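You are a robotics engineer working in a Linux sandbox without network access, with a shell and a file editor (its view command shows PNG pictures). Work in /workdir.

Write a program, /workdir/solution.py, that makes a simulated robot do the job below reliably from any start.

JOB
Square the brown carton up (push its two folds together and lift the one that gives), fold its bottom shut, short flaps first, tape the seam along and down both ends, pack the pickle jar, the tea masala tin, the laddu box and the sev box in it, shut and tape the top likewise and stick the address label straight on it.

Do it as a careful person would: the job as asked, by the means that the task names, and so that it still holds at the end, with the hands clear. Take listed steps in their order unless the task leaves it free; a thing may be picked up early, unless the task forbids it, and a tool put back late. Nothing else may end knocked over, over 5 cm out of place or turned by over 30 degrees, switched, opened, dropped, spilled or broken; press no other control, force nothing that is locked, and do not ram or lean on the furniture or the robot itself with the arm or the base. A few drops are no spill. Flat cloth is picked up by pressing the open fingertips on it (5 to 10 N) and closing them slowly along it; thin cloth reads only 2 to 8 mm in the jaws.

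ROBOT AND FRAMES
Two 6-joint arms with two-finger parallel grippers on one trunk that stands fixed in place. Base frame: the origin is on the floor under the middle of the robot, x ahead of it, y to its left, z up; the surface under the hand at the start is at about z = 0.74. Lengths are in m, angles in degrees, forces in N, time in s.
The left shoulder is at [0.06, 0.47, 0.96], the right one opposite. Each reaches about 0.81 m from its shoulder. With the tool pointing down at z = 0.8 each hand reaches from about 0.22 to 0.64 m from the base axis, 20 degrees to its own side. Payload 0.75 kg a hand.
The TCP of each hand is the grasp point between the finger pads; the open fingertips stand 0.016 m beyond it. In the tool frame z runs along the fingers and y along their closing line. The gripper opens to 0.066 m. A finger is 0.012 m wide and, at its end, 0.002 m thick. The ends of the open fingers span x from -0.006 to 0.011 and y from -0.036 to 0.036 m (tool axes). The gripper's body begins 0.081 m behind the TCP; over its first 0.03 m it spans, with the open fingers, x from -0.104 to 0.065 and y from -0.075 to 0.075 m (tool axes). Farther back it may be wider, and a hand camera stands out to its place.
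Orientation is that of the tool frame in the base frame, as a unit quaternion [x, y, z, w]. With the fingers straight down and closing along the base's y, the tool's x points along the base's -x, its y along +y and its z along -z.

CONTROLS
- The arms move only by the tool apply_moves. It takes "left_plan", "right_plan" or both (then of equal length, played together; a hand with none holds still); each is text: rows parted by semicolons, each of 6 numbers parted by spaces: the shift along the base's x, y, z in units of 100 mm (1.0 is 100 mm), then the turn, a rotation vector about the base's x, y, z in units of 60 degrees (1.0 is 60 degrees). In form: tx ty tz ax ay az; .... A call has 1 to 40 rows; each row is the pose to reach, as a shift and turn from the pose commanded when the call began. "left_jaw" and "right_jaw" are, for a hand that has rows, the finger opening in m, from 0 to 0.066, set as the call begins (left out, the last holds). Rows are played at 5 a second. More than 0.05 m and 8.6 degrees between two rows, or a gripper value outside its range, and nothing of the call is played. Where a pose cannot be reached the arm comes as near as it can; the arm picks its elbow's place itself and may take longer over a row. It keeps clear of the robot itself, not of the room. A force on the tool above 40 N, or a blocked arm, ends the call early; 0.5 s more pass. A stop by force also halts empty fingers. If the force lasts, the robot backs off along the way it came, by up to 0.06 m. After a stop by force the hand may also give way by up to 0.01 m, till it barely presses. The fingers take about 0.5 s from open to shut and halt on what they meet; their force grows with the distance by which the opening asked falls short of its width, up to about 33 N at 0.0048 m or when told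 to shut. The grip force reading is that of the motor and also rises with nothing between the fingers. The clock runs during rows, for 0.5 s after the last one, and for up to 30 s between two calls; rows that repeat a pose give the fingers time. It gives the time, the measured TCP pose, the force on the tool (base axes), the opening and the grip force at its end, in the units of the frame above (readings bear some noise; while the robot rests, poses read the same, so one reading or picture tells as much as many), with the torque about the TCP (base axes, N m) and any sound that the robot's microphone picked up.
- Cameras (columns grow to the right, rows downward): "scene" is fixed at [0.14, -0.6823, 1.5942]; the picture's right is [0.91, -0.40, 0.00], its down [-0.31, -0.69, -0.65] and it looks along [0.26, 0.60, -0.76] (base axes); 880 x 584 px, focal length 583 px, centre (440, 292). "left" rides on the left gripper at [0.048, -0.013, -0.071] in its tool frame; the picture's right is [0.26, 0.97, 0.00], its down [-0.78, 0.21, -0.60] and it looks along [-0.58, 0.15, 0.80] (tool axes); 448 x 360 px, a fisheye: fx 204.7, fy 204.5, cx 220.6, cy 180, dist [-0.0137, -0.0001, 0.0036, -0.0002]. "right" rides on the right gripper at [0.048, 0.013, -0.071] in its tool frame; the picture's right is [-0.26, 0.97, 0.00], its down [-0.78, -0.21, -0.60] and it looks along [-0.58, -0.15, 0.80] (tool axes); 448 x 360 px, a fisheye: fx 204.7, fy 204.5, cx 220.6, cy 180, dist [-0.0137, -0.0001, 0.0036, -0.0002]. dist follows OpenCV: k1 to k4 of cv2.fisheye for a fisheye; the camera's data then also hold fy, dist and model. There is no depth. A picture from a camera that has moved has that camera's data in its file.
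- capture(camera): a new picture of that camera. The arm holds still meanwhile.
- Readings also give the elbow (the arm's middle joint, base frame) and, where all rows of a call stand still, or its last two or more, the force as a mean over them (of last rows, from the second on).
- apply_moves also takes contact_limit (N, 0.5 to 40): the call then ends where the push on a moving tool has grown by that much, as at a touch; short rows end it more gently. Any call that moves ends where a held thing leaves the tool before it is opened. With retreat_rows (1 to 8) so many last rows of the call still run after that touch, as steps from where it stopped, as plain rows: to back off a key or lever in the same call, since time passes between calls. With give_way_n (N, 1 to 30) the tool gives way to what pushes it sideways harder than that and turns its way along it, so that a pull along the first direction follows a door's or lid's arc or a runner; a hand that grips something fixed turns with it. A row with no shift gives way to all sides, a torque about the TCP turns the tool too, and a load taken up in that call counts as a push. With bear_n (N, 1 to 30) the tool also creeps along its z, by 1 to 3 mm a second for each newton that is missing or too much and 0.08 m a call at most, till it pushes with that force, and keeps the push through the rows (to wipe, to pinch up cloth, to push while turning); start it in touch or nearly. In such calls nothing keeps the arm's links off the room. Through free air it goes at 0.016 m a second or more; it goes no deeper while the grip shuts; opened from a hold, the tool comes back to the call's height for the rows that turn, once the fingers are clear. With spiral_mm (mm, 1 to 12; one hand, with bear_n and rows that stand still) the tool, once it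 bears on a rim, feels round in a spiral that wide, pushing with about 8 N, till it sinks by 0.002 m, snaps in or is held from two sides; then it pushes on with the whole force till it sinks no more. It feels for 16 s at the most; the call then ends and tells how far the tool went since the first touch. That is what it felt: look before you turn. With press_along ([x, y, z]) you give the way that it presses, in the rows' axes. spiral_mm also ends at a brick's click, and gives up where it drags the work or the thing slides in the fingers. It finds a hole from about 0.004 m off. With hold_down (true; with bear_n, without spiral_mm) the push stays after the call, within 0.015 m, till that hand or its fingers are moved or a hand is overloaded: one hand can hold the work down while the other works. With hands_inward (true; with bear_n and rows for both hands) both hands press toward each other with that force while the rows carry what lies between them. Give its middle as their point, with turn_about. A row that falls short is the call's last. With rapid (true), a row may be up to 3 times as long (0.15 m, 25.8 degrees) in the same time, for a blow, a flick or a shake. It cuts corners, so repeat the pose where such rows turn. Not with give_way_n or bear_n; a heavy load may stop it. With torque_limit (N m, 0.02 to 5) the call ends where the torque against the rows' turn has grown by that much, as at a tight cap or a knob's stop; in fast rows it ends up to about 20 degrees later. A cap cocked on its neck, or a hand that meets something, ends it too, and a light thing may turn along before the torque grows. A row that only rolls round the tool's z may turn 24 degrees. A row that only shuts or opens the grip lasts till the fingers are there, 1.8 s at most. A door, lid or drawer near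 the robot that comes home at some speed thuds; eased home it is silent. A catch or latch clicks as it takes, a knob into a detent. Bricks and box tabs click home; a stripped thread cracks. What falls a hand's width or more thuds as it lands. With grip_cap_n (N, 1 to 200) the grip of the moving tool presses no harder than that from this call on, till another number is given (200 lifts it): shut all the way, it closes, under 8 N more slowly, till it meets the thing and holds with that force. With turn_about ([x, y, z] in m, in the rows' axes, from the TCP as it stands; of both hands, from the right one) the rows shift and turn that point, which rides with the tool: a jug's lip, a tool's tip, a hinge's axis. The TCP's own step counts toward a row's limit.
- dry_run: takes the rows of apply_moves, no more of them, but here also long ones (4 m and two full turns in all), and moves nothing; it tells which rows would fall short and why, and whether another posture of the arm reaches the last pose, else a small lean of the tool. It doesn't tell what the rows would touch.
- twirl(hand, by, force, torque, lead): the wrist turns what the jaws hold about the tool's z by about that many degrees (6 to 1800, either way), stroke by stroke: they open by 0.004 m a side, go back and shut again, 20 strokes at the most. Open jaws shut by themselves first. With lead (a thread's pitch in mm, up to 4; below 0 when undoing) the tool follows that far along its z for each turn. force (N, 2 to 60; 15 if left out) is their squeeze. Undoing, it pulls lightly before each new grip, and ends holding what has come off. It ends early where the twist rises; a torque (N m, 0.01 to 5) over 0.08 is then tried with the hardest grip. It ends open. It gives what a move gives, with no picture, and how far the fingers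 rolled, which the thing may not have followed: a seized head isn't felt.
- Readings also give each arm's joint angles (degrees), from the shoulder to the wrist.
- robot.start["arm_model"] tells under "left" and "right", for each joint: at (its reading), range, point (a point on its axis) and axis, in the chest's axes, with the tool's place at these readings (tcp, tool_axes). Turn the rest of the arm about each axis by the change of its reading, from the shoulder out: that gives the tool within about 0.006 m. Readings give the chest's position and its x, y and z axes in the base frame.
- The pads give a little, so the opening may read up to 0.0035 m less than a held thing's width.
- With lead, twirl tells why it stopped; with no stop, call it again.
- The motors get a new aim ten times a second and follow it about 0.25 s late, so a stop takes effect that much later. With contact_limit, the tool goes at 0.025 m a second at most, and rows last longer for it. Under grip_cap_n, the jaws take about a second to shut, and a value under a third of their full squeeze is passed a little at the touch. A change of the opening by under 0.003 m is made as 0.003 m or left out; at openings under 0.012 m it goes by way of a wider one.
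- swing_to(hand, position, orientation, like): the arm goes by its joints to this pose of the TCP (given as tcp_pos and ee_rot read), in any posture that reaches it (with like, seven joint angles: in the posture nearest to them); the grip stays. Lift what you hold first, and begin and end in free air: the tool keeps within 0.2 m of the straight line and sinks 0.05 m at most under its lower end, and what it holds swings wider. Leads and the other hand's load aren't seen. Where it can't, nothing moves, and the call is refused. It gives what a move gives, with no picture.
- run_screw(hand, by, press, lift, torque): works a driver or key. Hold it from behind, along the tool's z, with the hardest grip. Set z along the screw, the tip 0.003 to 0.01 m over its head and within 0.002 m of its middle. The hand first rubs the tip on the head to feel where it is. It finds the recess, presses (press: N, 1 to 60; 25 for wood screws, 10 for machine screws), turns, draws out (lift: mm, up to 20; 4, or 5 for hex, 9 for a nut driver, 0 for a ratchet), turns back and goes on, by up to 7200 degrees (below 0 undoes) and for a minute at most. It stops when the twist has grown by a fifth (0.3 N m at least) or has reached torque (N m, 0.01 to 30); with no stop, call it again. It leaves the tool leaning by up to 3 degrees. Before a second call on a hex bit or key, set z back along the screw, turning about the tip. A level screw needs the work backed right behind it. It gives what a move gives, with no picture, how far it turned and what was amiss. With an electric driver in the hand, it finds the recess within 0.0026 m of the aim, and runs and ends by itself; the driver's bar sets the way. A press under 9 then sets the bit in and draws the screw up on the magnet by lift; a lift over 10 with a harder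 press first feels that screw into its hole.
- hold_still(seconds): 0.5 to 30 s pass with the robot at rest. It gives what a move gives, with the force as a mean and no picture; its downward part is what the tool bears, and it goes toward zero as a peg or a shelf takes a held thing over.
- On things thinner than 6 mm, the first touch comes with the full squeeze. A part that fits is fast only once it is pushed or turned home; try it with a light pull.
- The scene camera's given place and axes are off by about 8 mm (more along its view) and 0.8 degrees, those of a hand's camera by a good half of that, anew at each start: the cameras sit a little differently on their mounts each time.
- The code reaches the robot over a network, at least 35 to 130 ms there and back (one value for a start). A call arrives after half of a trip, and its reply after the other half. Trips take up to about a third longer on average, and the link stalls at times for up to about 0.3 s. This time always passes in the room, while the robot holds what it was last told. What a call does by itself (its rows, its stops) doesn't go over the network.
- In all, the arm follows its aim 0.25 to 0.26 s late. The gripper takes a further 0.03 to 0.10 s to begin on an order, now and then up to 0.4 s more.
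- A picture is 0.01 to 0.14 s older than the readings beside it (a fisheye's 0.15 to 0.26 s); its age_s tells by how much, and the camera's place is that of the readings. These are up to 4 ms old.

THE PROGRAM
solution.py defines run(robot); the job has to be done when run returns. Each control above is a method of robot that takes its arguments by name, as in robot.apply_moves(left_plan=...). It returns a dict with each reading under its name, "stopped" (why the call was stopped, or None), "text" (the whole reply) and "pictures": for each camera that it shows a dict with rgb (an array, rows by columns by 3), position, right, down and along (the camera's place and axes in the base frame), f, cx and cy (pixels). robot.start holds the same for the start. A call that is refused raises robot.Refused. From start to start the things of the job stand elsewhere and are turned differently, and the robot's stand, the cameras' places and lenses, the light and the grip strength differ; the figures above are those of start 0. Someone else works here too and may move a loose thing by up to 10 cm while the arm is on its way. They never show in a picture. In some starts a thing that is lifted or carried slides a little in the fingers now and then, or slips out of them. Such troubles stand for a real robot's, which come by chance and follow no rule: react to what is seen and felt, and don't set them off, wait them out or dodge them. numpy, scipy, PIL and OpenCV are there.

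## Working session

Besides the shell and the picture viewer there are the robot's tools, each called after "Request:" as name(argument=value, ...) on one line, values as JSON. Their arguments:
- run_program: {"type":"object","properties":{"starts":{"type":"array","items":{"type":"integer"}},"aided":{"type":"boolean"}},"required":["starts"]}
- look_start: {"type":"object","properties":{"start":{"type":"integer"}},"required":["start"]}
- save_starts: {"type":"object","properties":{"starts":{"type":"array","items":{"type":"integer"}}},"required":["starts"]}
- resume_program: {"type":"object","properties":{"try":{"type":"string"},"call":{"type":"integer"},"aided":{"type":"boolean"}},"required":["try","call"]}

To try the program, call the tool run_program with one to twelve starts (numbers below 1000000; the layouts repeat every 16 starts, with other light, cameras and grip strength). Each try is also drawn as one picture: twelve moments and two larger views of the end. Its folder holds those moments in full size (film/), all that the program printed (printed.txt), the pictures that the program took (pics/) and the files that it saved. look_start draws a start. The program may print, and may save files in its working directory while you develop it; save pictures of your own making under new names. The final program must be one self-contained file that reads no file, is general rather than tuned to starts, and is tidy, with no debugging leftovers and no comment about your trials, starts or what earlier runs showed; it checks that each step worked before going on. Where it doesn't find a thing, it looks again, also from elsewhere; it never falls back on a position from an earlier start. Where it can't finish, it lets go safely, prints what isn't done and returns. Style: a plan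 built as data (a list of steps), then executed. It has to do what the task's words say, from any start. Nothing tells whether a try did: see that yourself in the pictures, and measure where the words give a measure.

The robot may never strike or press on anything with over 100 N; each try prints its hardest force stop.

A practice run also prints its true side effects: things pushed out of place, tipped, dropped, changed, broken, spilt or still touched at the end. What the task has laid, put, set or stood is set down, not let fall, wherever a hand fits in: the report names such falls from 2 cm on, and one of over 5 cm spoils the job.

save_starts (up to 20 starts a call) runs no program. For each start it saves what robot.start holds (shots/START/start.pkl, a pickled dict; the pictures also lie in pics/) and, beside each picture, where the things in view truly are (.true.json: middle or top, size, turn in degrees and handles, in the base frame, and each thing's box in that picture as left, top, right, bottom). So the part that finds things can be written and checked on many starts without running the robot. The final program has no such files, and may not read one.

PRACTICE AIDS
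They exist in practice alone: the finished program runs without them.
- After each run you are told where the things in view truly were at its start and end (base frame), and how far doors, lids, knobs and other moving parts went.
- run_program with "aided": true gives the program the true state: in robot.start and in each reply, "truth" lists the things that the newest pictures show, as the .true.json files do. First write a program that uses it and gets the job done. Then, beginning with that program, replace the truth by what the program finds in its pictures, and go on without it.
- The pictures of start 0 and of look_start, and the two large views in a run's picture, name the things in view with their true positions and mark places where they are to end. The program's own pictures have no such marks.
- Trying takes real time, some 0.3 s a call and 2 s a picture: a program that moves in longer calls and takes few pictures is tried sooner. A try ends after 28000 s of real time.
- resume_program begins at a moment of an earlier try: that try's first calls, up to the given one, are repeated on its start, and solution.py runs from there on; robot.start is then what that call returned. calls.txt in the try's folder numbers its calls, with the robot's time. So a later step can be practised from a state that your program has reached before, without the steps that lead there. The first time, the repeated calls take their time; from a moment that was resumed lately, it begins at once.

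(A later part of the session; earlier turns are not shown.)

Request:
resume_program(try="013_start1", call=39, aided=true)

```text
start 1: the program crashed; ended at 92 s after 17 calls; force stops 0; side effects: tape gun is still touched; picture: runs/019_start1/film.png
truly, at the start (base frame, m): brown carton middle [0.427, 0.05, 0.742], turned -91.0 degrees; pickle jar middle [0.53, 0.464, 0.78], turned -54.0 degrees; brown carton inside top [0.384, 0.051, 0.813], turned -91.0 degrees; tea masala tin middle [0.576, 0.379, 0.779], turned -68.0 degrees; laddu box middle [0.44, 0.415, 0.764], turned -59.0 degrees; sev box middle [0.486, 0.33, 0.766], turned -59.0 degrees; address label middle [0.382, -0.46, 0.815], turned -82.0 degrees; brown carton back bottom flap middle [0.34, -0.088, 0.751], turned to 0.0 degrees (shut 90.0, open 0.0); brown carton front bottom flap middle [0.343, 0.052, 0.742], turned to 0.0 degrees (shut 90.0, open 0.0); brown carton back wall middle [0.424, -0.09, 0.751], turned to 178.0 degrees (shut 90.0, open 0.0); brown carton left bottom flap middle [0.347, 0.087, 0.748], turned to 0.0 degrees (shut 90.0, open 0.0); brown carton left wall middle [0.427, 0.085, 0.748], turned to 2.0 degrees (shut 90.0, open 0.0); brown carton back top flap middle [0.508, -0.091, 0.751], turned to 0.0 degrees (shut 90.0, open 0.0); brown carton front top flap middle [0.51, 0.049, 0.742], turned to 0.0 degrees (shut 90.0, open 0.0); brown carton left top flap middle [0.507, 0.084, 0.748], turned to 0.0 degrees (shut 90.0, open 0.0); yellow tray middle [0.505, 0.395, 0.746], turned -62.0 degrees
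truly, at the end (base frame, m): brown carton middle [0.398, 0.059, 0.742], turned -90.0 degrees; pickle jar middle [0.53, 0.464, 0.78], turned -54.0 degrees; brown carton inside top [0.356, 0.059, 0.813], turned -90.0 degrees; tea masala tin middle [0.576, 0.379, 0.779], turned -68.0 degrees; laddu box middle [0.44, 0.415, 0.764], turned -59.0 degrees; sev box middle [0.486, 0.33, 0.766], turned -59.0 degrees; address label middle [0.382, -0.46, 0.815], turned -82.0 degrees; red tape gun middle [0.416, -0.085, 1.004], turned 0.0 degrees; brown carton back wall middle [0.397, -0.081, 0.751], turned to 178.0 degrees (shut 90.0, open 0.0); brown carton back bottom flap middle [0.314, -0.081, 0.751], turned to 0.0 degrees (shut 90.0, open 0.0); brown carton back top flap middle [0.481, -0.082, 0.751], turned to 0.0 degrees (shut 90.0, open 0.0); brown carton front bottom flap middle [0.314, 0.059, 0.742], turned to 0.1 degrees (shut 90.0, open 0.0); yellow tray middle [0.505, 0.395, 0.746], turned -62.0 degrees; brown carton left wall middle [0.398, 0.094, 0.748], turned to 2.0 degrees (shut 90.0, open 0.0); brown carton left bottom flap middle [0.318, 0.094, 0.748], turned to 0.0 degrees (shut 90.0, open 0.0); brown carton front top flap middle [0.482, 0.058, 0.742], turned to 0.1 degrees (shut 90.0, open 0.0)
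truly, parts that move: brown carton back bottom flap turns from 90 (shut) to 0 (open) degrees: 0 at the start, 0 to 0 on the way, 0 at the end; brown carton front bottom flap turns from 90 (shut) to 0 (open) degrees: 0 at the start, 0 to 0.1 on the way, 0.1 at the end; brown carton back wall turns from 90 (shut) to 0 (open) degrees: 178 at the start, 178 to 178 on the way, 178 at the end; brown carton left bottom flap turns from 90 (shut) to 0 (open) degrees: 0 at the start, 0 to 0 on the way, 0 at the end; brown carton left wall turns from 90 (shut) to 0 (open) degrees: 2 at the start, 2 to 2 on the way, 2 at the end; brown carton back top flap turns from 90 (shut) to 0 (open) degrees: 0 at the start, 0 to 0 on the way, 0 at the end; brown carton front top flap turns from 90 (shut) to 0 (open) degrees: 0 at the start, 0 to 0.1 on the way, 0.1 at the end; brown carton left top flap turns from 90 (shut) to 0 (open) degrees: 0 at the start, 0 to 0 on the way, 0 at the end
Traceback (most recent call last):
  File "solution.py", line 715, in run
    rig.move(right=at(P+Z*0.06,75),speed=0.1,spin=25,rest=2); gun(); rig.view('scene')
    ~~~~~~~~^^^^^^^^^^^^^^^^^^^^^^^^^^^^^^^^^^^^^^^^^^^^^^^^
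  File "solution.py", line 271, in move
    rows = self._orders(self._paced(ways, min(speed / 5, 0.04), min(spin / 5, 7.0), by_joints))
                        ~~~~~~~~~~~^^^^^^^^^^^^^^^^^^^^^^^^^^^^^^^^^^^^^^^^^^^^^^^^^^^^^^^^^^^
  File "solution.py", line 317, in _paced
    raise Failure(f"the {hand} arm can't follow its path {q.round(0)} {spare:.3f}")
<run_path>.Failure: the right arm can't follow its path [ 56.  -1. 118. -65.   5.   8.] 0.246
```

```bash
cd /workdir; grep -v ' mv ' $(ls -d runs/* | tail -1)/log.txt | cut -c1-300;  cd dev; python3 show.py -c 4 -crop 200,0,680,380
```

```text
(array([ 39.0009,  24.4568, 130.8113, -82.5778,  21.267 , -56.0714]), np.float64(0.30098223993803075))
  gun: handle err [2. 1. 1.] yaw -0.4 pitch 0.1 w 0.0496 F [-1.8 -0.2  2.2] [-0.06, -0.01, -0.07]
  gun: handle err [ 2. -7.  1.] yaw 1.0 pitch 0.1 w 0.0221 F [-2.6 -0.2  1.4] [-0.06, -0.02, 0.01]
  gun: handle err [ 5. -5.  9.] yaw -0.6 pitch -8.8 w 0.0219 F [ 0.7  0.6 -5.8] [-0.04, 0.23, -0.03]
  gun: handle err [ 9. -6. 17.] yaw 0.2 pitch -18.2 w 0.0218 F [ 0.5 -0.2 -6.7] [0.03, 0.27, 0.03]
  gun: handle err [ 0. -0. -0.] yaw -0.3 pitch 0.0 w 0.0218 F [ 0.5 -0.2 -6.7] [0.03, 0.27, 0.03]
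(array([ 31.062 ,  34.1827,  56.6486,  37.6407,  69.2243, -66.3605]), np.float64(0.04696953694538697))
  gun: handle err [5. 4. 8.] yaw -0.1 pitch 0.8 w 0.0218 F [-6.9 -3.4 -6.7] [0.04, 0.02, 0.02]
== state saved at call 54  t 88.8
  gun: handle err [3. 4. 5.] yaw 0.0 pitch 1.2 w 0.0218 F [ 3.5  2.9 -3. ] [-0.05, 0.38, 0.02]
/workdir/runs/019_start1 8
```

View /workdir/tmp/a.png

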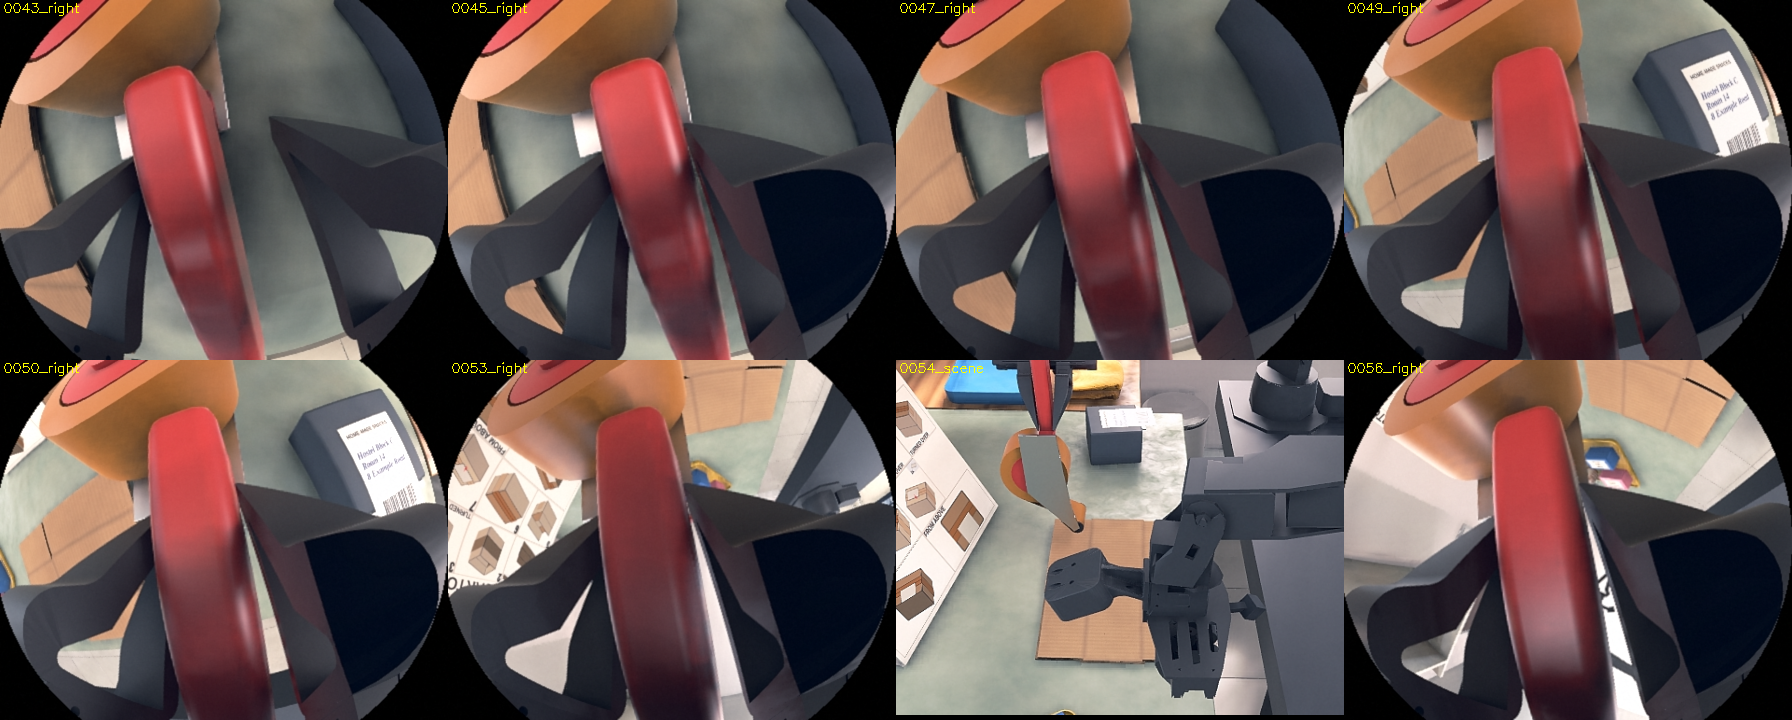

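```bash
cd /workdir; ls; wc -l src/*.py dev/*.py; ls runs
```

```text
dev
pics
runs
shots
solution.py
src
start0
tmp
  133 src/a_base.py
   79 src/b_arm.py
  142 src/c_rig.py
   56 src/d_edges.py
  154 src/e_flat.py
   57 dev/calfit.py
   55 dev/calfit2.py
   49 dev/calfit3.py
   27 dev/calfit4.py
    5 dev/chk.py
   26 dev/e_1.py
   36 dev/e_2.py
   34 dev/e_3.py
   28 dev/e_4.py
   26 dev/e_5.py
   31 dev/e_cal.py
   24 dev/e_ctl.py
   28 dev/fric.py
   16 dev/fric2.py
   29 dev/fric3.py
    6 dev/gunlib.py
   24 dev/handshape.py
  122 dev/harness.py
   27 dev/lay.py
    8 dev/mk.py
   19 dev/show.py
   46 dev/util.py
 1287 total
002_start0
004_start3
004_start8
005_start8
006_start8
007_start8
008_start8
009_start8
010_start8
011_start8
012_start8
013_start1
014_start1
015_start1
016_start1
017_start1
018_start1
019_start1
```

```bash
cd /workdir; cat src/a_base.py src/b_arm.py src/c_rig.py
```

```text
"""Squares up a flat carton, tapes its bottom, packs it, tapes its top and labels it."""
import cv2
import numpy as np
from scipy import ndimage
from scipy.optimize import least_squares
from scipy.spatial.transform import Rotation

TABLE = 0.74
X, Y, Z = np.eye(3)
HANDS = ("left", "right")


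class Failure(Exception):
    """A step did not work and could not be put right."""


# ---------------------------------------------------------------- geometry

def vec(*values):
    return np.array(values, float)


def unit(v):
    return np.asarray(v, float) / np.linalg.norm(v)


def rotation(vector):
    return cv2.Rodrigues(np.array(vector, float))[0]


def turn(axis, degrees):
    return rotation(unit(axis) * np.radians(degrees))


def rotvec(matrix):
    return Rotation.from_matrix(matrix).as_rotvec()


def wrap(degrees, period=360.0):
    return (degrees + period / 2) % period - period / 2


def heading(v):
    return np.degrees(np.arctan2(v[1], v[0]))


class Pose:
    """A rigid frame: origin p and axes R (columns)."""

    def __init__(self, p=(0, 0, 0), R=None):
        self.p = np.array(p, float)
        self.R = np.eye(3) if R is None else np.array(R, float)

    def __matmul__(self, other):
        if isinstance(other, Pose):
            return Pose(self.p + self.R @ other.p, self.R @ other.R)
        return np.asarray(other, float) @ self.R.T + self.p

    def inv(self):
        return Pose(-self.R.T @ self.p, self.R.T)

    def shifted(self, by):
        return Pose(self.p + by, self.R)

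    def ahead(self, distance):
        return Pose(self.p + distance * self.R[:, 2], self.R)

    def turned(self, axis, degrees, about=None):
        about = self.p if about is None else about
        R = turn(axis, degrees)
        return Pose(about + R @ (self.p - about), R @ self.R)

    def nudged(self, six):
        return Pose(self.p + six[:3], rotation(six[3:6]) @ self.R)

    def to(self, other):
        return np.r_[other.p - self.p, rotvec(other.R @ self.R.T)]

    def gap(self, other):
        six = self.to(other)
        return np.linalg.norm(six[:3]), np.degrees(np.linalg.norm(six[3:]))


def flat_pose(x, y, yaw, z=TABLE):
    return Pose((x, y, z), turn(Z, yaw))


def tool(point, along, closing):
    """The tool frame at a point, its fingers along one direction and closing along another."""
    z = unit(along)
    y = unit(closing - np.dot(closing, z) * z)
    return Pose(point, np.column_stack([np.cross(y, z), y, z]))


# ---------------------------------------------------------------- cameras

class View:
    """A picture with its lens and the pose of its camera."""

    def __init__(self, picture):
        self.rgb = np.asarray(picture["rgb"])
        axes = np.column_stack([picture["right"], picture["down"], picture["along"]])
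        self.pose = Pose(picture["position"], Rotation.from_matrix(axes).as_matrix())
        self.focal = vec(picture["f"], picture.get("fy", picture["f"]))
        self.centre = vec(picture["cx"], picture["cy"]) - 0.5
        self.dist = np.asarray(picture["dist"]) if picture.get("model") == "fisheye" else None

    def _bend(self, angle):
        return angle * (1 + sum(k * angle ** (2 * i + 2) for i, k in enumerate(self.dist)))

    def project(self, points, pose=None):
        q = (pose or self.pose).inv() @ points
        if self.dist is None:
            return q[..., :2] / np.maximum(q[..., 2:], 1e-3) * self.focal + self.centre
        r = np.maximum(np.linalg.norm(q[..., :2], axis=-1, keepdims=True), 1e-9)
        angle = np.minimum(np.arctan2(r, q[..., 2:]), 1.7)
        return q[..., :2] / r * self._bend(angle) * self.focal + self.centre

    def rays(self, pixels):
        m = (np.asarray(pixels, float) - self.centre) / self.focal
        if self.dist is None:
            d = np.concatenate([m, np.ones_like(m[..., :1])], -1)
        else:
            r = np.maximum(np.linalg.norm(m, axis=-1, keepdims=True), 1e-9)
            angle = r.copy()
            for _ in range(5):
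                angle += r - self._bend(angle)
            d = np.concatenate([m / r * np.sin(angle), np.cos(angle)], -1)
        return (d / np.linalg.norm(d, axis=-1, keepdims=True)) @ self.pose.R.T

    def on_level(self, pixels, z):
        d = self.rays(pixels)
        return self.pose.p + d * (z - self.pose.p[2]) / np.minimum(d[..., 2:], -1e-3)


# ---------------------------------------------------------------- arms

UPPER_ARM, FOREARM, HAND_LENGTH = vec(0.05955, 0, 0.3), 0.3, 0.1997
JOINT_RANGE = np.array([[-175, 175], [-104, 70], [2, 178], [-175, 175], [-105, 126], [-175, 175]], float)
TOOL_AXES = np.column_stack([-Z, Y, X])
SIDE = {"left": 1.0, "right": -1.0}
HAND_CORNERS = np.array([(x, y, z) for x in (-0.104, 0.065) for y in (-0.075, 0.075) for z in (-0.081, -0.16)]
                        + [(0, -0.036, 0.016), (0, 0.036, 0.016)])


def shoulder(hand):
    return vec(0.06, 0.47 * SIDE[hand], 0.96)


def chain(hand, q):
    """The points and axes of the six joints, and the tool's pose, at joint angles q."""
    s = -SIDE[hand]
    R = turn(Z, s * q[0])
    axes = [s * Z, R[:, 1], R[:, 1]]
    R = R @ turn(Y, q[1])
    elbow = shoulder(hand) + R @ UPPER_ARM
    R = R @ turn(Y, q[2] - 90)
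    wrist = elbow + FOREARM * R[:, 0]
    axes.append(s * R[:, 0])
    R = R @ turn(X, s * q[3])
    axes.append(R[:, 1])
    R = R @ turn(Y, q[4]) @ turn(X, s * q[5])
    axes.append(s * R[:, 0])
    points = np.array([shoulder(hand)] * 2 + [elbow] + [wrist] * 3)
    return points, np.array(axes), Pose(wrist + HAND_LENGTH * R[:, 0], R @ TOOL_AXES)


def joints_for(hand, pose, near=None):
    """Joint angles for a tool pose, in the posture nearest to the given one, and the reach to spare."""
    s = -SIDE[hand]
    d = pose.p - HAND_LENGTH * pose.R[:, 2] - shoulder(hand)
    upper = np.linalg.norm(UPPER_ARM)
    spare = upper + FOREARM - np.linalg.norm(d)
    span = min(np.linalg.norm(d), upper + FOREARM - 1e-6)
    lean = np.degrees(np.arctan2(UPPER_ARM[0], UPPER_ARM[2]))
    rise = np.degrees(np.arctan2(d[2], np.hypot(d[0], d[1])))
    at_shoulder = np.degrees(np.arccos((upper ** 2 + span ** 2 - FOREARM ** 2) / (2 * upper * span)))
    at_elbow = np.degrees(np.arccos((upper ** 2 + FOREARM ** 2 - span ** 2) / (2 * upper * FOREARM)))
    arm = [s * heading(d), 90 - rise - at_shoulder - lean, 180 - at_elbow + lean]
    W = (turn(Z, heading(d)) @ turn(Y, arm[1] + arm[2] - 90)).T @ pose.R @ TOOL_AXES.T
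    roll, twist = np.degrees(np.arctan2(W[1, 0], -W[2, 0])), np.degrees(np.arctan2(W[0, 1], W[0, 2]))
    bend = np.degrees(np.arccos(np.clip(W[0, 0], -1, 1)))
    options = [vec(*arm, s * roll, bend, s * twist), vec(*arm, s * wrap(roll + 180), -bend, s * wrap(twist + 180))]
    if near is None:
        return options[0], spare
    return min(options, key=lambda q: np.abs(q - near).sum()), spare


def jacobian(hand, q, point=None):
    """How a point of the tool shifts and turns per degree of each joint."""
    points, axes, pose = chain(hand, q)
    return np.radians(np.c_[np.cross(axes, (pose.p if point is None else point) - points), axes].T)


class ArmErrors:
    """What lies between an arm's readings and the truth: the joints' zeros and the camera's seat."""

    SPREAD = np.r_[1.5, 0.4, 0.6, 3.0, 3.0, 4.0, [0.004] * 3, [0.008] * 3]

    def __init__(self, hand, values=None):
        self.hand = hand
        self.values = np.zeros(12) if values is None else values

    def true_pose(self, read, q):
        return chain(self.hand, q + self.values[:6])[2] @ chain(self.hand, q)[2].inv() @ read

    def read_pose(self, pose, q):
        return chain(self.hand, q - self.values[:6])[2] @ chain(self.hand, q)[2].inv() @ pose

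    def true_camera(self, read, q):
        nominal = chain(self.hand, q)[2]
        return chain(self.hand, q + self.values[:6])[2] @ (nominal.inv() @ read).nudged(self.values[6:])


def friction_band(q):
    """How far each joint's order must lead its angle, in degrees, to move it backward and forward."""
    lever = (np.linalg.norm(UPPER_ARM) * np.sin(np.radians(q[1] + 11.2)) + FOREARM * np.sin(np.radians(q[1] + q[2]))) / 0.55
    half = vec(0.25, 0.4 + 1.0 * lever, 0.55, 0.22, 0.3, 0.2)
    middle = vec(0, -0.6 * lever, 0, 0, 0, 0)
    return middle - half, middle + half


class Rig:
    """Moves the two arms along paths given in true coordinates, and takes pictures."""

    def __init__(self, robot):
        self.robot = robot
        self.state = robot.start
        self.errors = {hand: ArmErrors(hand) for hand in HANDS}
        self.aim, self.wish, self.lead = {}, {}, {hand: np.zeros(6) for hand in HANDS}
        for hand in HANDS:
            self.sync(hand)

    def read(self, hand):
        return Pose(self.state[hand + "_tcp_pos"], Rotation.from_quat(self.state[hand + "_ee_rot"]).as_matrix())

    def joints(self, hand):
        return np.delete(np.array(self.state[hand + "_joint angles"], float), 2)

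    def width(self, hand):
        return self.state[hand + "_width"]

    def force(self, hand):
        return np.array(self.state[hand + "_ft_force"], float)

    def pose(self, hand):
        """Where the tool truly is."""
        return self.errors[hand].true_pose(self.read(hand), self.joints(hand))

    def goal(self, hand):
        """Where the tool was last told to be."""
        return chain(hand, self.wish[hand] + self.errors[hand].values[:6])[2]

    def sync(self, hand):
        """Takes the arm's present place as the one it was told, so that the next move makes up for the rest."""
        self.wish[hand] = joints_for(hand, self.read(hand), self.joints(hand))[0]
        self.aim[hand] = chain(hand, self.wish[hand] + self.lead[hand])[2]

    def move(self, left=None, right=None, speed=0.12, spin=35.0, jaws=None, rest=0, by_joints=False, free=True,
             **options):
        """Takes the hands through waypoints in step with each other. Returns why it stopped early, if it did.

        free names the hands that end in free air (True: all that move)."""
        ways = {hand: [way] if isinstance(way, Pose) else list(way)
                for hand, way in zip(HANDS, (left, right)) if way is not None}
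        free = list(ways) if free is True else free or ()
        for hand in jaws or ():
            ways.setdefault(hand, [self.goal(hand)])
        count = max(len(way) for way in ways.values())
        ways = {hand: [self.goal(hand)] + way + [way[-1]] * (count - len(way)) for hand, way in ways.items()}
        rows = self._orders(self._paced(ways, min(speed / 5, 0.04), min(spin / 5, 7.0), by_joints))
        rows += [rows[-1]] * rest
        options.update({hand + "_jaw": float(np.clip(width, 0, 0.066)) for hand, width in (jaws or {}).items()})
        size = int(np.ceil(len(rows) / np.ceil(len(rows) / 40)))
        for first in range(0, len(rows), size):
            stopped = self._play(rows[first:first + size], options)
            if stopped:
                return stopped
        LOG('   mv', self.robot.n, *[(h[0], (self.goal(h).to(self.pose(h)) * np.repeat([1000, 57.3], 3)).round(0).astype(int).tolist(), self.force(h).round(0).astype(int).tolist()) for h in ways])
        for hand in free:
            self.sync(hand)
        return None

    def settle(self, left=None, right=None, within=0.002, tries=3, **options):
        """Moves to poses in free air and corrects till the hands are there."""
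        targets = {hand: pose for hand, pose in zip(HANDS, (left, right)) if pose is not None}
        stopped = self.move(**targets, rest=1, **options)
        for _ in range(tries):
            off = {hand: pose for hand, pose in targets.items()
                   if (np.array(self.pose(hand).gap(pose)) > (within, 600 * within)).any()}
            if stopped or not off:
                break
            stopped = self.move(**off, speed=0.04, rest=1)
        return stopped

    def _paced(self, ways, stride, swing, by_joints):
        """True joint angles at even paces along the ways."""
        dense = {hand: [way[0]] for hand, way in ways.items()}
        for hand, way in ways.items():
            q = self.wish[hand] + self.errors[hand].values[:6]
            for b in way[1:]:
                start, q = q, joints_for(hand, b, q)[0]
                parts = np.linspace(0, 1, 25)[1:] if by_joints else [1.0]
                dense[hand] += [chain(hand, start + t * (q - start))[2] if t < 1 else b for t in parts]
        costs = np.max([[max(a.gap(b)[0] / stride, a.gap(b)[1] / swing, 1e-6) for a, b in zip(way, way[1:])]
                        for way in dense.values()], axis=0)
        clock = np.r_[0, np.cumsum(costs)]
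        ticks = np.linspace(0, clock[-1], int(np.ceil(clock[-1])) + 1)[1:]
        paces = {hand: [self.wish[hand] + self.errors[hand].values[:6]] for hand in ways}
        for place in np.interp(ticks, clock, np.arange(len(clock))):
            for hand, way in dense.items():
                i = min(int(place), len(way) - 2)
                pose = way[i].nudged((place - i) * way[i].to(way[i + 1]))
                q, spare = joints_for(hand, pose, paces[hand][-1])
                if (spare < 0.004 or (q < JOINT_RANGE[:, 0] + 3).any() or (q > JOINT_RANGE[:, 1] - 3).any()
                        or np.abs(q - paces[hand][-1]).max() > 45):
                    raise Failure(f"the {hand} arm can't follow its path {q.round(0)} {spare:.3f}")
                paces[hand].append(q)
        return paces

    def _orders(self, paces):
        """Rows of (pose to order, angles wished, lead), with each joint led by what its friction takes."""
        rows = [{hand: (self.aim[hand], self.wish[hand], self.lead[hand]) for hand in paces}]
        for k in range(1, len(next(iter(paces.values())))):
            row = {}
            for hand, angles in paces.items():
                wish = angles[k] - self.errors[hand].values[:6]
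                lead = np.clip(rows[-1][hand][2] + 4 * (angles[k] - angles[k - 1]), *friction_band(wish))
                row[hand] = (chain(hand, wish + lead)[2], wish, lead)
            last = rows[-1]
            parts = int(np.max([np.array(last[hand][0].gap(row[hand][0])) / (0.048, 8.3) for hand in row])) + 1
            rows += [{hand: (last[hand][0].nudged(t * last[hand][0].to(row[hand][0])), *row[hand][1:]) for hand in row}
                     for t in np.arange(1, parts + 1) / parts]
        return rows[1:]

    def _play(self, rows, options):
        scale = np.repeat([10.0, 3 / np.pi], 3)
        plans = {hand + "_plan": ";".join(" ".join(f"{v:.5f}" for v in self.aim[hand].to(row[hand][0]) * scale)
                                          for row in rows) for hand in rows[0]}
        self.state = self.robot.apply_moves(**plans, **options)
        stopped = self.state["stopped"]
        for hand, last in rows[-1].items():
            self.aim[hand], self.wish[hand], self.lead[hand] = last
            if stopped:
                self.lead[hand] = np.zeros(6)
                self.sync(hand)
        return stopped

    def view(self, camera):
        view = View(self.robot.capture(camera=camera)["pictures"][camera])
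        if camera in HANDS:
            view.read, view.joints = view.pose, self.joints(camera)
            view.pose = self.errors[camera].true_camera(view.read, view.joints)
        return view
```

```bash
cd /workdir; cat src/d_edges.py src/e_flat.py
```

```text
# ---------------------------------------------------------------- edges in pictures

def sample(image, pixels):
    return ndimage.map_coordinates(image, [pixels[..., 1], pixels[..., 0]], order=1, mode="nearest")


def inside_picture(view, pixels, margin=3):
    height, width = view.rgb.shape[:2]
    return ((pixels >= margin) & (pixels <= vec(width - 1 - margin, height - 1 - margin))).all(-1)


def dark_areas(view, level=70):
    """Where the fingers, the arms and the rim of the lens hide the scene."""
    dark = (cv2.GaussianBlur(view.rgb, (0, 0), 1.0)[..., 0] < level).astype(np.uint8)
    dark = cv2.morphologyEx(dark, cv2.MORPH_OPEN, np.ones((7, 7), np.uint8))
    return cv2.dilate(dark, np.ones((7, 7), np.uint8)).astype(np.float32)


def spread(segments, pitch=0.008, trim=0.004):
    """Points along segments (start, end, inward direction), each with its tangent and inward direction."""
    rows = []
    for a, b, inward in segments:
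        length = np.linalg.norm(b - a)
        for t in np.linspace(trim, length - trim, max(2, int(length / pitch))):
            rows.append([a + (b - a) * t / length, (b - a) / length, inward])
    return np.array(rows)


def trace(view, image, marks, reach, hidden=None, line=False):
    """Looks across each mark for a fall of the image from its inner to its outer side, or for a thin valley.

    Returns the pixel found, the normal there and the strength of the find (0 where it is hidden)."""
    at = view.project(marks[:, 0])
    tangent = view.project(marks[:, 0] + 0.001 * marks[:, 1]) - at
    tangent /= np.linalg.norm(tangent, axis=1, keepdims=True) + 1e-9
    normal = tangent[:, ::-1] * vec(1, -1)
    inward = view.project(marks[:, 0] + 0.001 * marks[:, 2]) - at
    normal *= np.where((normal * inward).sum(1) > 0, -1.0, 1.0)[:, None]
    steps = np.arange(-reach - 4, reach + 4.01, 0.5)
    across = at[:, None] + steps[None, :, None] * normal[:, None]
    profile = np.mean([sample(image, across + k * tangent[:, None]) for k in (-2, -1, 0, 1, 2)], axis=0)
    if line:
        response = ndimage.gaussian_filter1d(profile, 3.0, order=2, axis=1) * 30
    else:
        response = -ndimage.gaussian_filter1d(profile, 2.0, order=1, axis=1) * 6
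    weighted = response * (np.abs(steps) <= reach) * (1 - 0.4 * (steps / reach) ** 2)
    best = np.clip(weighted.argmax(1), 1, len(steps) - 2)
    low, mid, high = (response[np.arange(len(best)), best + k] for k in (-1, 0, 1))
    offset = steps[best] + 0.5 * np.clip(0.5 * (low - high) / np.minimum(low - 2 * mid + high, -1e-9), -1, 1)
    found = at + offset[:, None] * normal
    seen = inside_picture(view, found) & (mid >= low) & (mid >= high)
    if hidden is not None:
        seen &= (sample(hidden, found) < 0.1) & (sample(hidden, at) < 0.1)
    return found, normal, np.where(seen, mid, 0.0)


# ---------------------------------------------------------------- the flat carton and the calibration on it

LENGTH, WIDTH, HEIGHT, FLAP, BOARD = 0.21, 0.14, 0.096, 0.07, 0.0035


def card_colour(view):
    """1 where the picture has the colour of brown card, else 0."""
    r, g, b = np.moveaxis(cv2.GaussianBlur(view.rgb, (0, 0), 1.0).astype(np.float32), 2, 0)
    total = r + g + b + 30
    return (((r - g) / total > 0.03) & ((g - b) / total > 0.025) & ((g - b) / total < 0.15)).astype(np.float32)


def from_above(view, image, z, centre, half, pitch):
    """The image laid on a level, rows along x and columns along y; 0 outside the picture."""
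    xs, ys = (centre[i] + np.arange(-half[i], half[i] + 1e-9, pitch) for i in (0, 1))
    points = np.stack(np.broadcast_arrays(xs[:, None], ys[None, :], z), -1)
    pixels = view.project(points).astype(np.float32)
    return cv2.remap(image, pixels[..., 0], pixels[..., 1], cv2.INTER_LINEAR), points


def flat_marks():
    """The outline and the creases of the flat carton's upper layer; x runs along it from the short wall."""
    def at(u, v):
        return vec(u, v, min(0.0125, 0.0076 + (u + 0.175) / 28))
    edges = [(at(-0.1746, -0.044), at(-0.1746, 0.044), X), (at(0.175, -0.044), at(0.175, 0.044), -X)]
    lines = []
    for s in (-1, 1):
        edges += [(at(-0.172, s * 0.1145), at(-0.038, s * 0.1145), -s * Y),
                  (at(-0.032, s * 0.118), at(0.172, s * 0.118), -s * Y),
                  (at(-0.172, s * 0.05), at(-0.172, s * 0.114), X),
                  (at(0.1717, s * 0.05), at(0.1717, s * 0.118), -X)]
        lines += [(at(-0.172, s * 0.0439), at(-0.038, s * 0.0439), Y),
                  (at(-0.032, s * 0.0478), at(0.172, s * 0.0478), Y),
                  (at(-0.035, s * 0.05), at(-0.035, s * 0.112), X)]
    return spread(edges), spread(lines)


def placed(marks, pose):
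    return np.stack([pose @ marks[:, 0], marks[:, 1] @ pose.R.T, marks[:, 2] @ pose.R.T], 1)


def search_flat(view):
    """The flat carton's rough pose by its colour and size, and how well they match (1 at best)."""
    pitch = 0.006
    evidence = (2 * card_colour(view) - 1) * (1 - dark_areas(view))
    plan, points = from_above(view, evidence, TABLE + 0.01, (0.42, 0.0), (0.45, 0.55), pitch)
    grid = np.stack(np.meshgrid(*[np.arange(-40, 41) * pitch] * 2, indexing="ij"), -1)
    best = (-1.0, None)
    for yaw in range(-140, -39, 4):
        outside = (np.abs(grid @ turn(Z, yaw)[:2, :2]) - (0.175, 0.117)).max(-1)
        template = (outside < 0).astype(np.float32) - ((outside > 0) & (outside < 0.025))
        score = cv2.filter2D(plan, -1, template / np.abs(template).sum(), borderType=cv2.BORDER_CONSTANT)
        i, j = np.unravel_index(score.argmax(), score.shape)
        if score[i, j] > best[0]:
            best = (score[i, j], flat_pose(*points[i, j, :2], yaw))
    return best[1], best[0]


def resect_flat(view, carton):
    """The camera's pose in the flat carton's frame and that pose's covariance, or None."""
    edges, lines = (placed(marks, carton) for marks in flat_marks())
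    rgb, hidden, first = view.rgb.astype(np.float32), dark_areas(view), view.pose
    chroma = 500 * (rgb[..., 0] - rgb[..., 1]) / (rgb.sum(2) + 30)
    for reach in (18, 12, 7, 4, 3, 2.5):
        if reach > 3:
            finds = [(edges, *trace(view, chroma, edges, reach, hidden), 12)]
        else:
            finds = [(edges, *trace(view, rgb[..., 0] - 0.5 * rgb[..., 2], edges, reach, hidden), 12),
                     (lines, *trace(view, rgb.mean(2), lines, reach, hidden, line=True), 3)]
        marks, found, normal = (np.concatenate([f[k][f[3] > f[4]] for f in finds]) for k in range(3))

        def misfit(six):
            gaps = ((view.project(marks[:, 0], first.nudged(six)) - found) * normal).sum(1)
            return np.r_[gaps, six * np.repeat([12, 3], 3) * reach]
        fit = least_squares(misfit, first.to(view.pose), loss="cauchy", f_scale=reach / 6, x_scale=0.01)
        view.pose = first.nudged(fit.x)
    seen, view.pose = view.pose, first
    if (np.abs(fit.fun[:-6]) < 0.7).sum() < 110:
        return None
    axes = np.kron(np.eye(2), carton.R)
    return carton.inv() @ seen, axes.T @ np.linalg.inv(fit.jac.T @ fit.jac) @ axes * 0.25


def solve_errors(sightings, carton):
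    """The errors of both arms and the carton's pose that explain the sightings, and each one's misfit."""
    floor = np.diag([0.0004 ** 2] * 3 + [0.0012 ** 2] * 3)
    weights = [np.linalg.inv(np.linalg.cholesky(s["covariance"] + floor)) for s in sightings]

    def unpack(x):
        errors = {hand: ArmErrors(hand, x[12 * i:12 * i + 12] * ArmErrors.SPREAD) for i, hand in enumerate(HANDS)}
        return errors, carton.nudged(vec(x[24], x[25], 0, 0, 0, 5 * x[26]) * 0.05)

    def misfit(x):
        errors, pose = unpack(x)
        return np.concatenate([w @ s["camera"].to(pose.inv() @ errors[s["hand"]].true_camera(s["read"], s["joints"]))
                               for w, s in zip(weights, sightings)] + [x])
    fit = least_squares(misfit, np.zeros(27), loss="soft_l1", f_scale=2.0, max_nfev=25)
    return *unpack(fit.x), np.linalg.norm(fit.fun[:-27].reshape(-1, 6), axis=1)


def sight_flat(view, hand):
    rough, score = search_flat(view)
    result = resect_flat(view, rough) if score > 0.35 else None
    if result is None:
        return None
    return dict(hand=hand, read=view.read, joints=view.joints, camera=result[0], covariance=result[1], rough=rough)


def survey_poses(hand, target, mount, count):
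    """Tool poses that look at a target from many sides and so tell most about the arm's errors."""
    gaze = mount.R @ unit(vec(0, -0.3, 1))
    toward = heading(target - shoulder(hand))
    choices = []
    for lean, swing, roll, distance in np.array(np.meshgrid(
            (10, 30, 50), range(-120, 121, 40), range(-120, 121, 30), (0.22, 0.3))).reshape(4, -1).T:
        R = turn(Z, toward + swing) @ turn(Y, 90 - lean) @ turn(X, roll - swing) @ TOOL_AXES
        pose = Pose(target - R @ (distance * gaze + mount.p), R)
        q, spare = joints_for(hand, pose)
        body = pose @ HAND_CORNERS
        if (spare > 0.02 and abs(q[3]) < 80 and abs(q[5]) < 125 and 25 < q[4] < 105 and (R @ gaze)[2] < -0.7
                and body[:, 2].min() > 0.87 and (body[:, 0] - 0.5 * (body[:, 2] - TABLE)).max() < 0.48
                and body[:, 0].min() > 0.17):
            effect = np.c_[jacobian(hand, q, pose @ mount.p), np.kron(np.eye(2), R)] * ArmErrors.SPREAD
            choices.append((pose, q, effect / np.repeat([0.0015, 0.003], 3)[:, None]))
    known, chosen = np.eye(12), []
    for _ in range(count):
        choice = choices.pop(int(np.argmax([np.linalg.slogdet(known + c[2].T @ c[2])[1] for c in choices])))
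        known += choice[2].T @ choice[2]
        chosen.append(choice)
    return [c[0] for c in sorted(chosen, key=lambda c: c[1][5] + 0.5 * c[1][3])]


def parked(hand):
    return tool(vec(0.33, 0.43 * SIDE[hand], 1.02), -Z, Y)


def calibrate(rig):
    """Looks at the flat carton from many sides with both hands and sets the arms' errors. Returns its pose."""
    sightings, carton = [], None
    mounts = {hand: rig.read(hand).inv() @ View(rig.robot.start["pictures"][hand]).pose for hand in HANDS}
    rig.move(left=parked("left"), right=tool(vec(0.33, -0.08, 1.02), -Z, Y), speed=0.2, by_joints=True, rest=1)
    carton, score = search_flat(rig.view("right"))
    for hand in ("right", "left"):
        for pose in survey_poses(hand, carton.p, mounts[hand], 7):
            rig.move(**{hand: pose}, speed=0.2, spin=40, by_joints=True, rest=2)
            sighting = sight_flat(rig.view(hand), hand)
            if sighting:
                sightings.append(sighting)
        rig.move(**{hand: parked(hand)}, speed=0.2, spin=40, by_joints=True)
    rig.errors, carton, misfits = solve_errors(sightings, carton)
    LOG('calibrated', carton.p, heading(carton.R[:, 0]), misfits.round(1), [rig.errors[h].values for h in HANDS])
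    return carton
```

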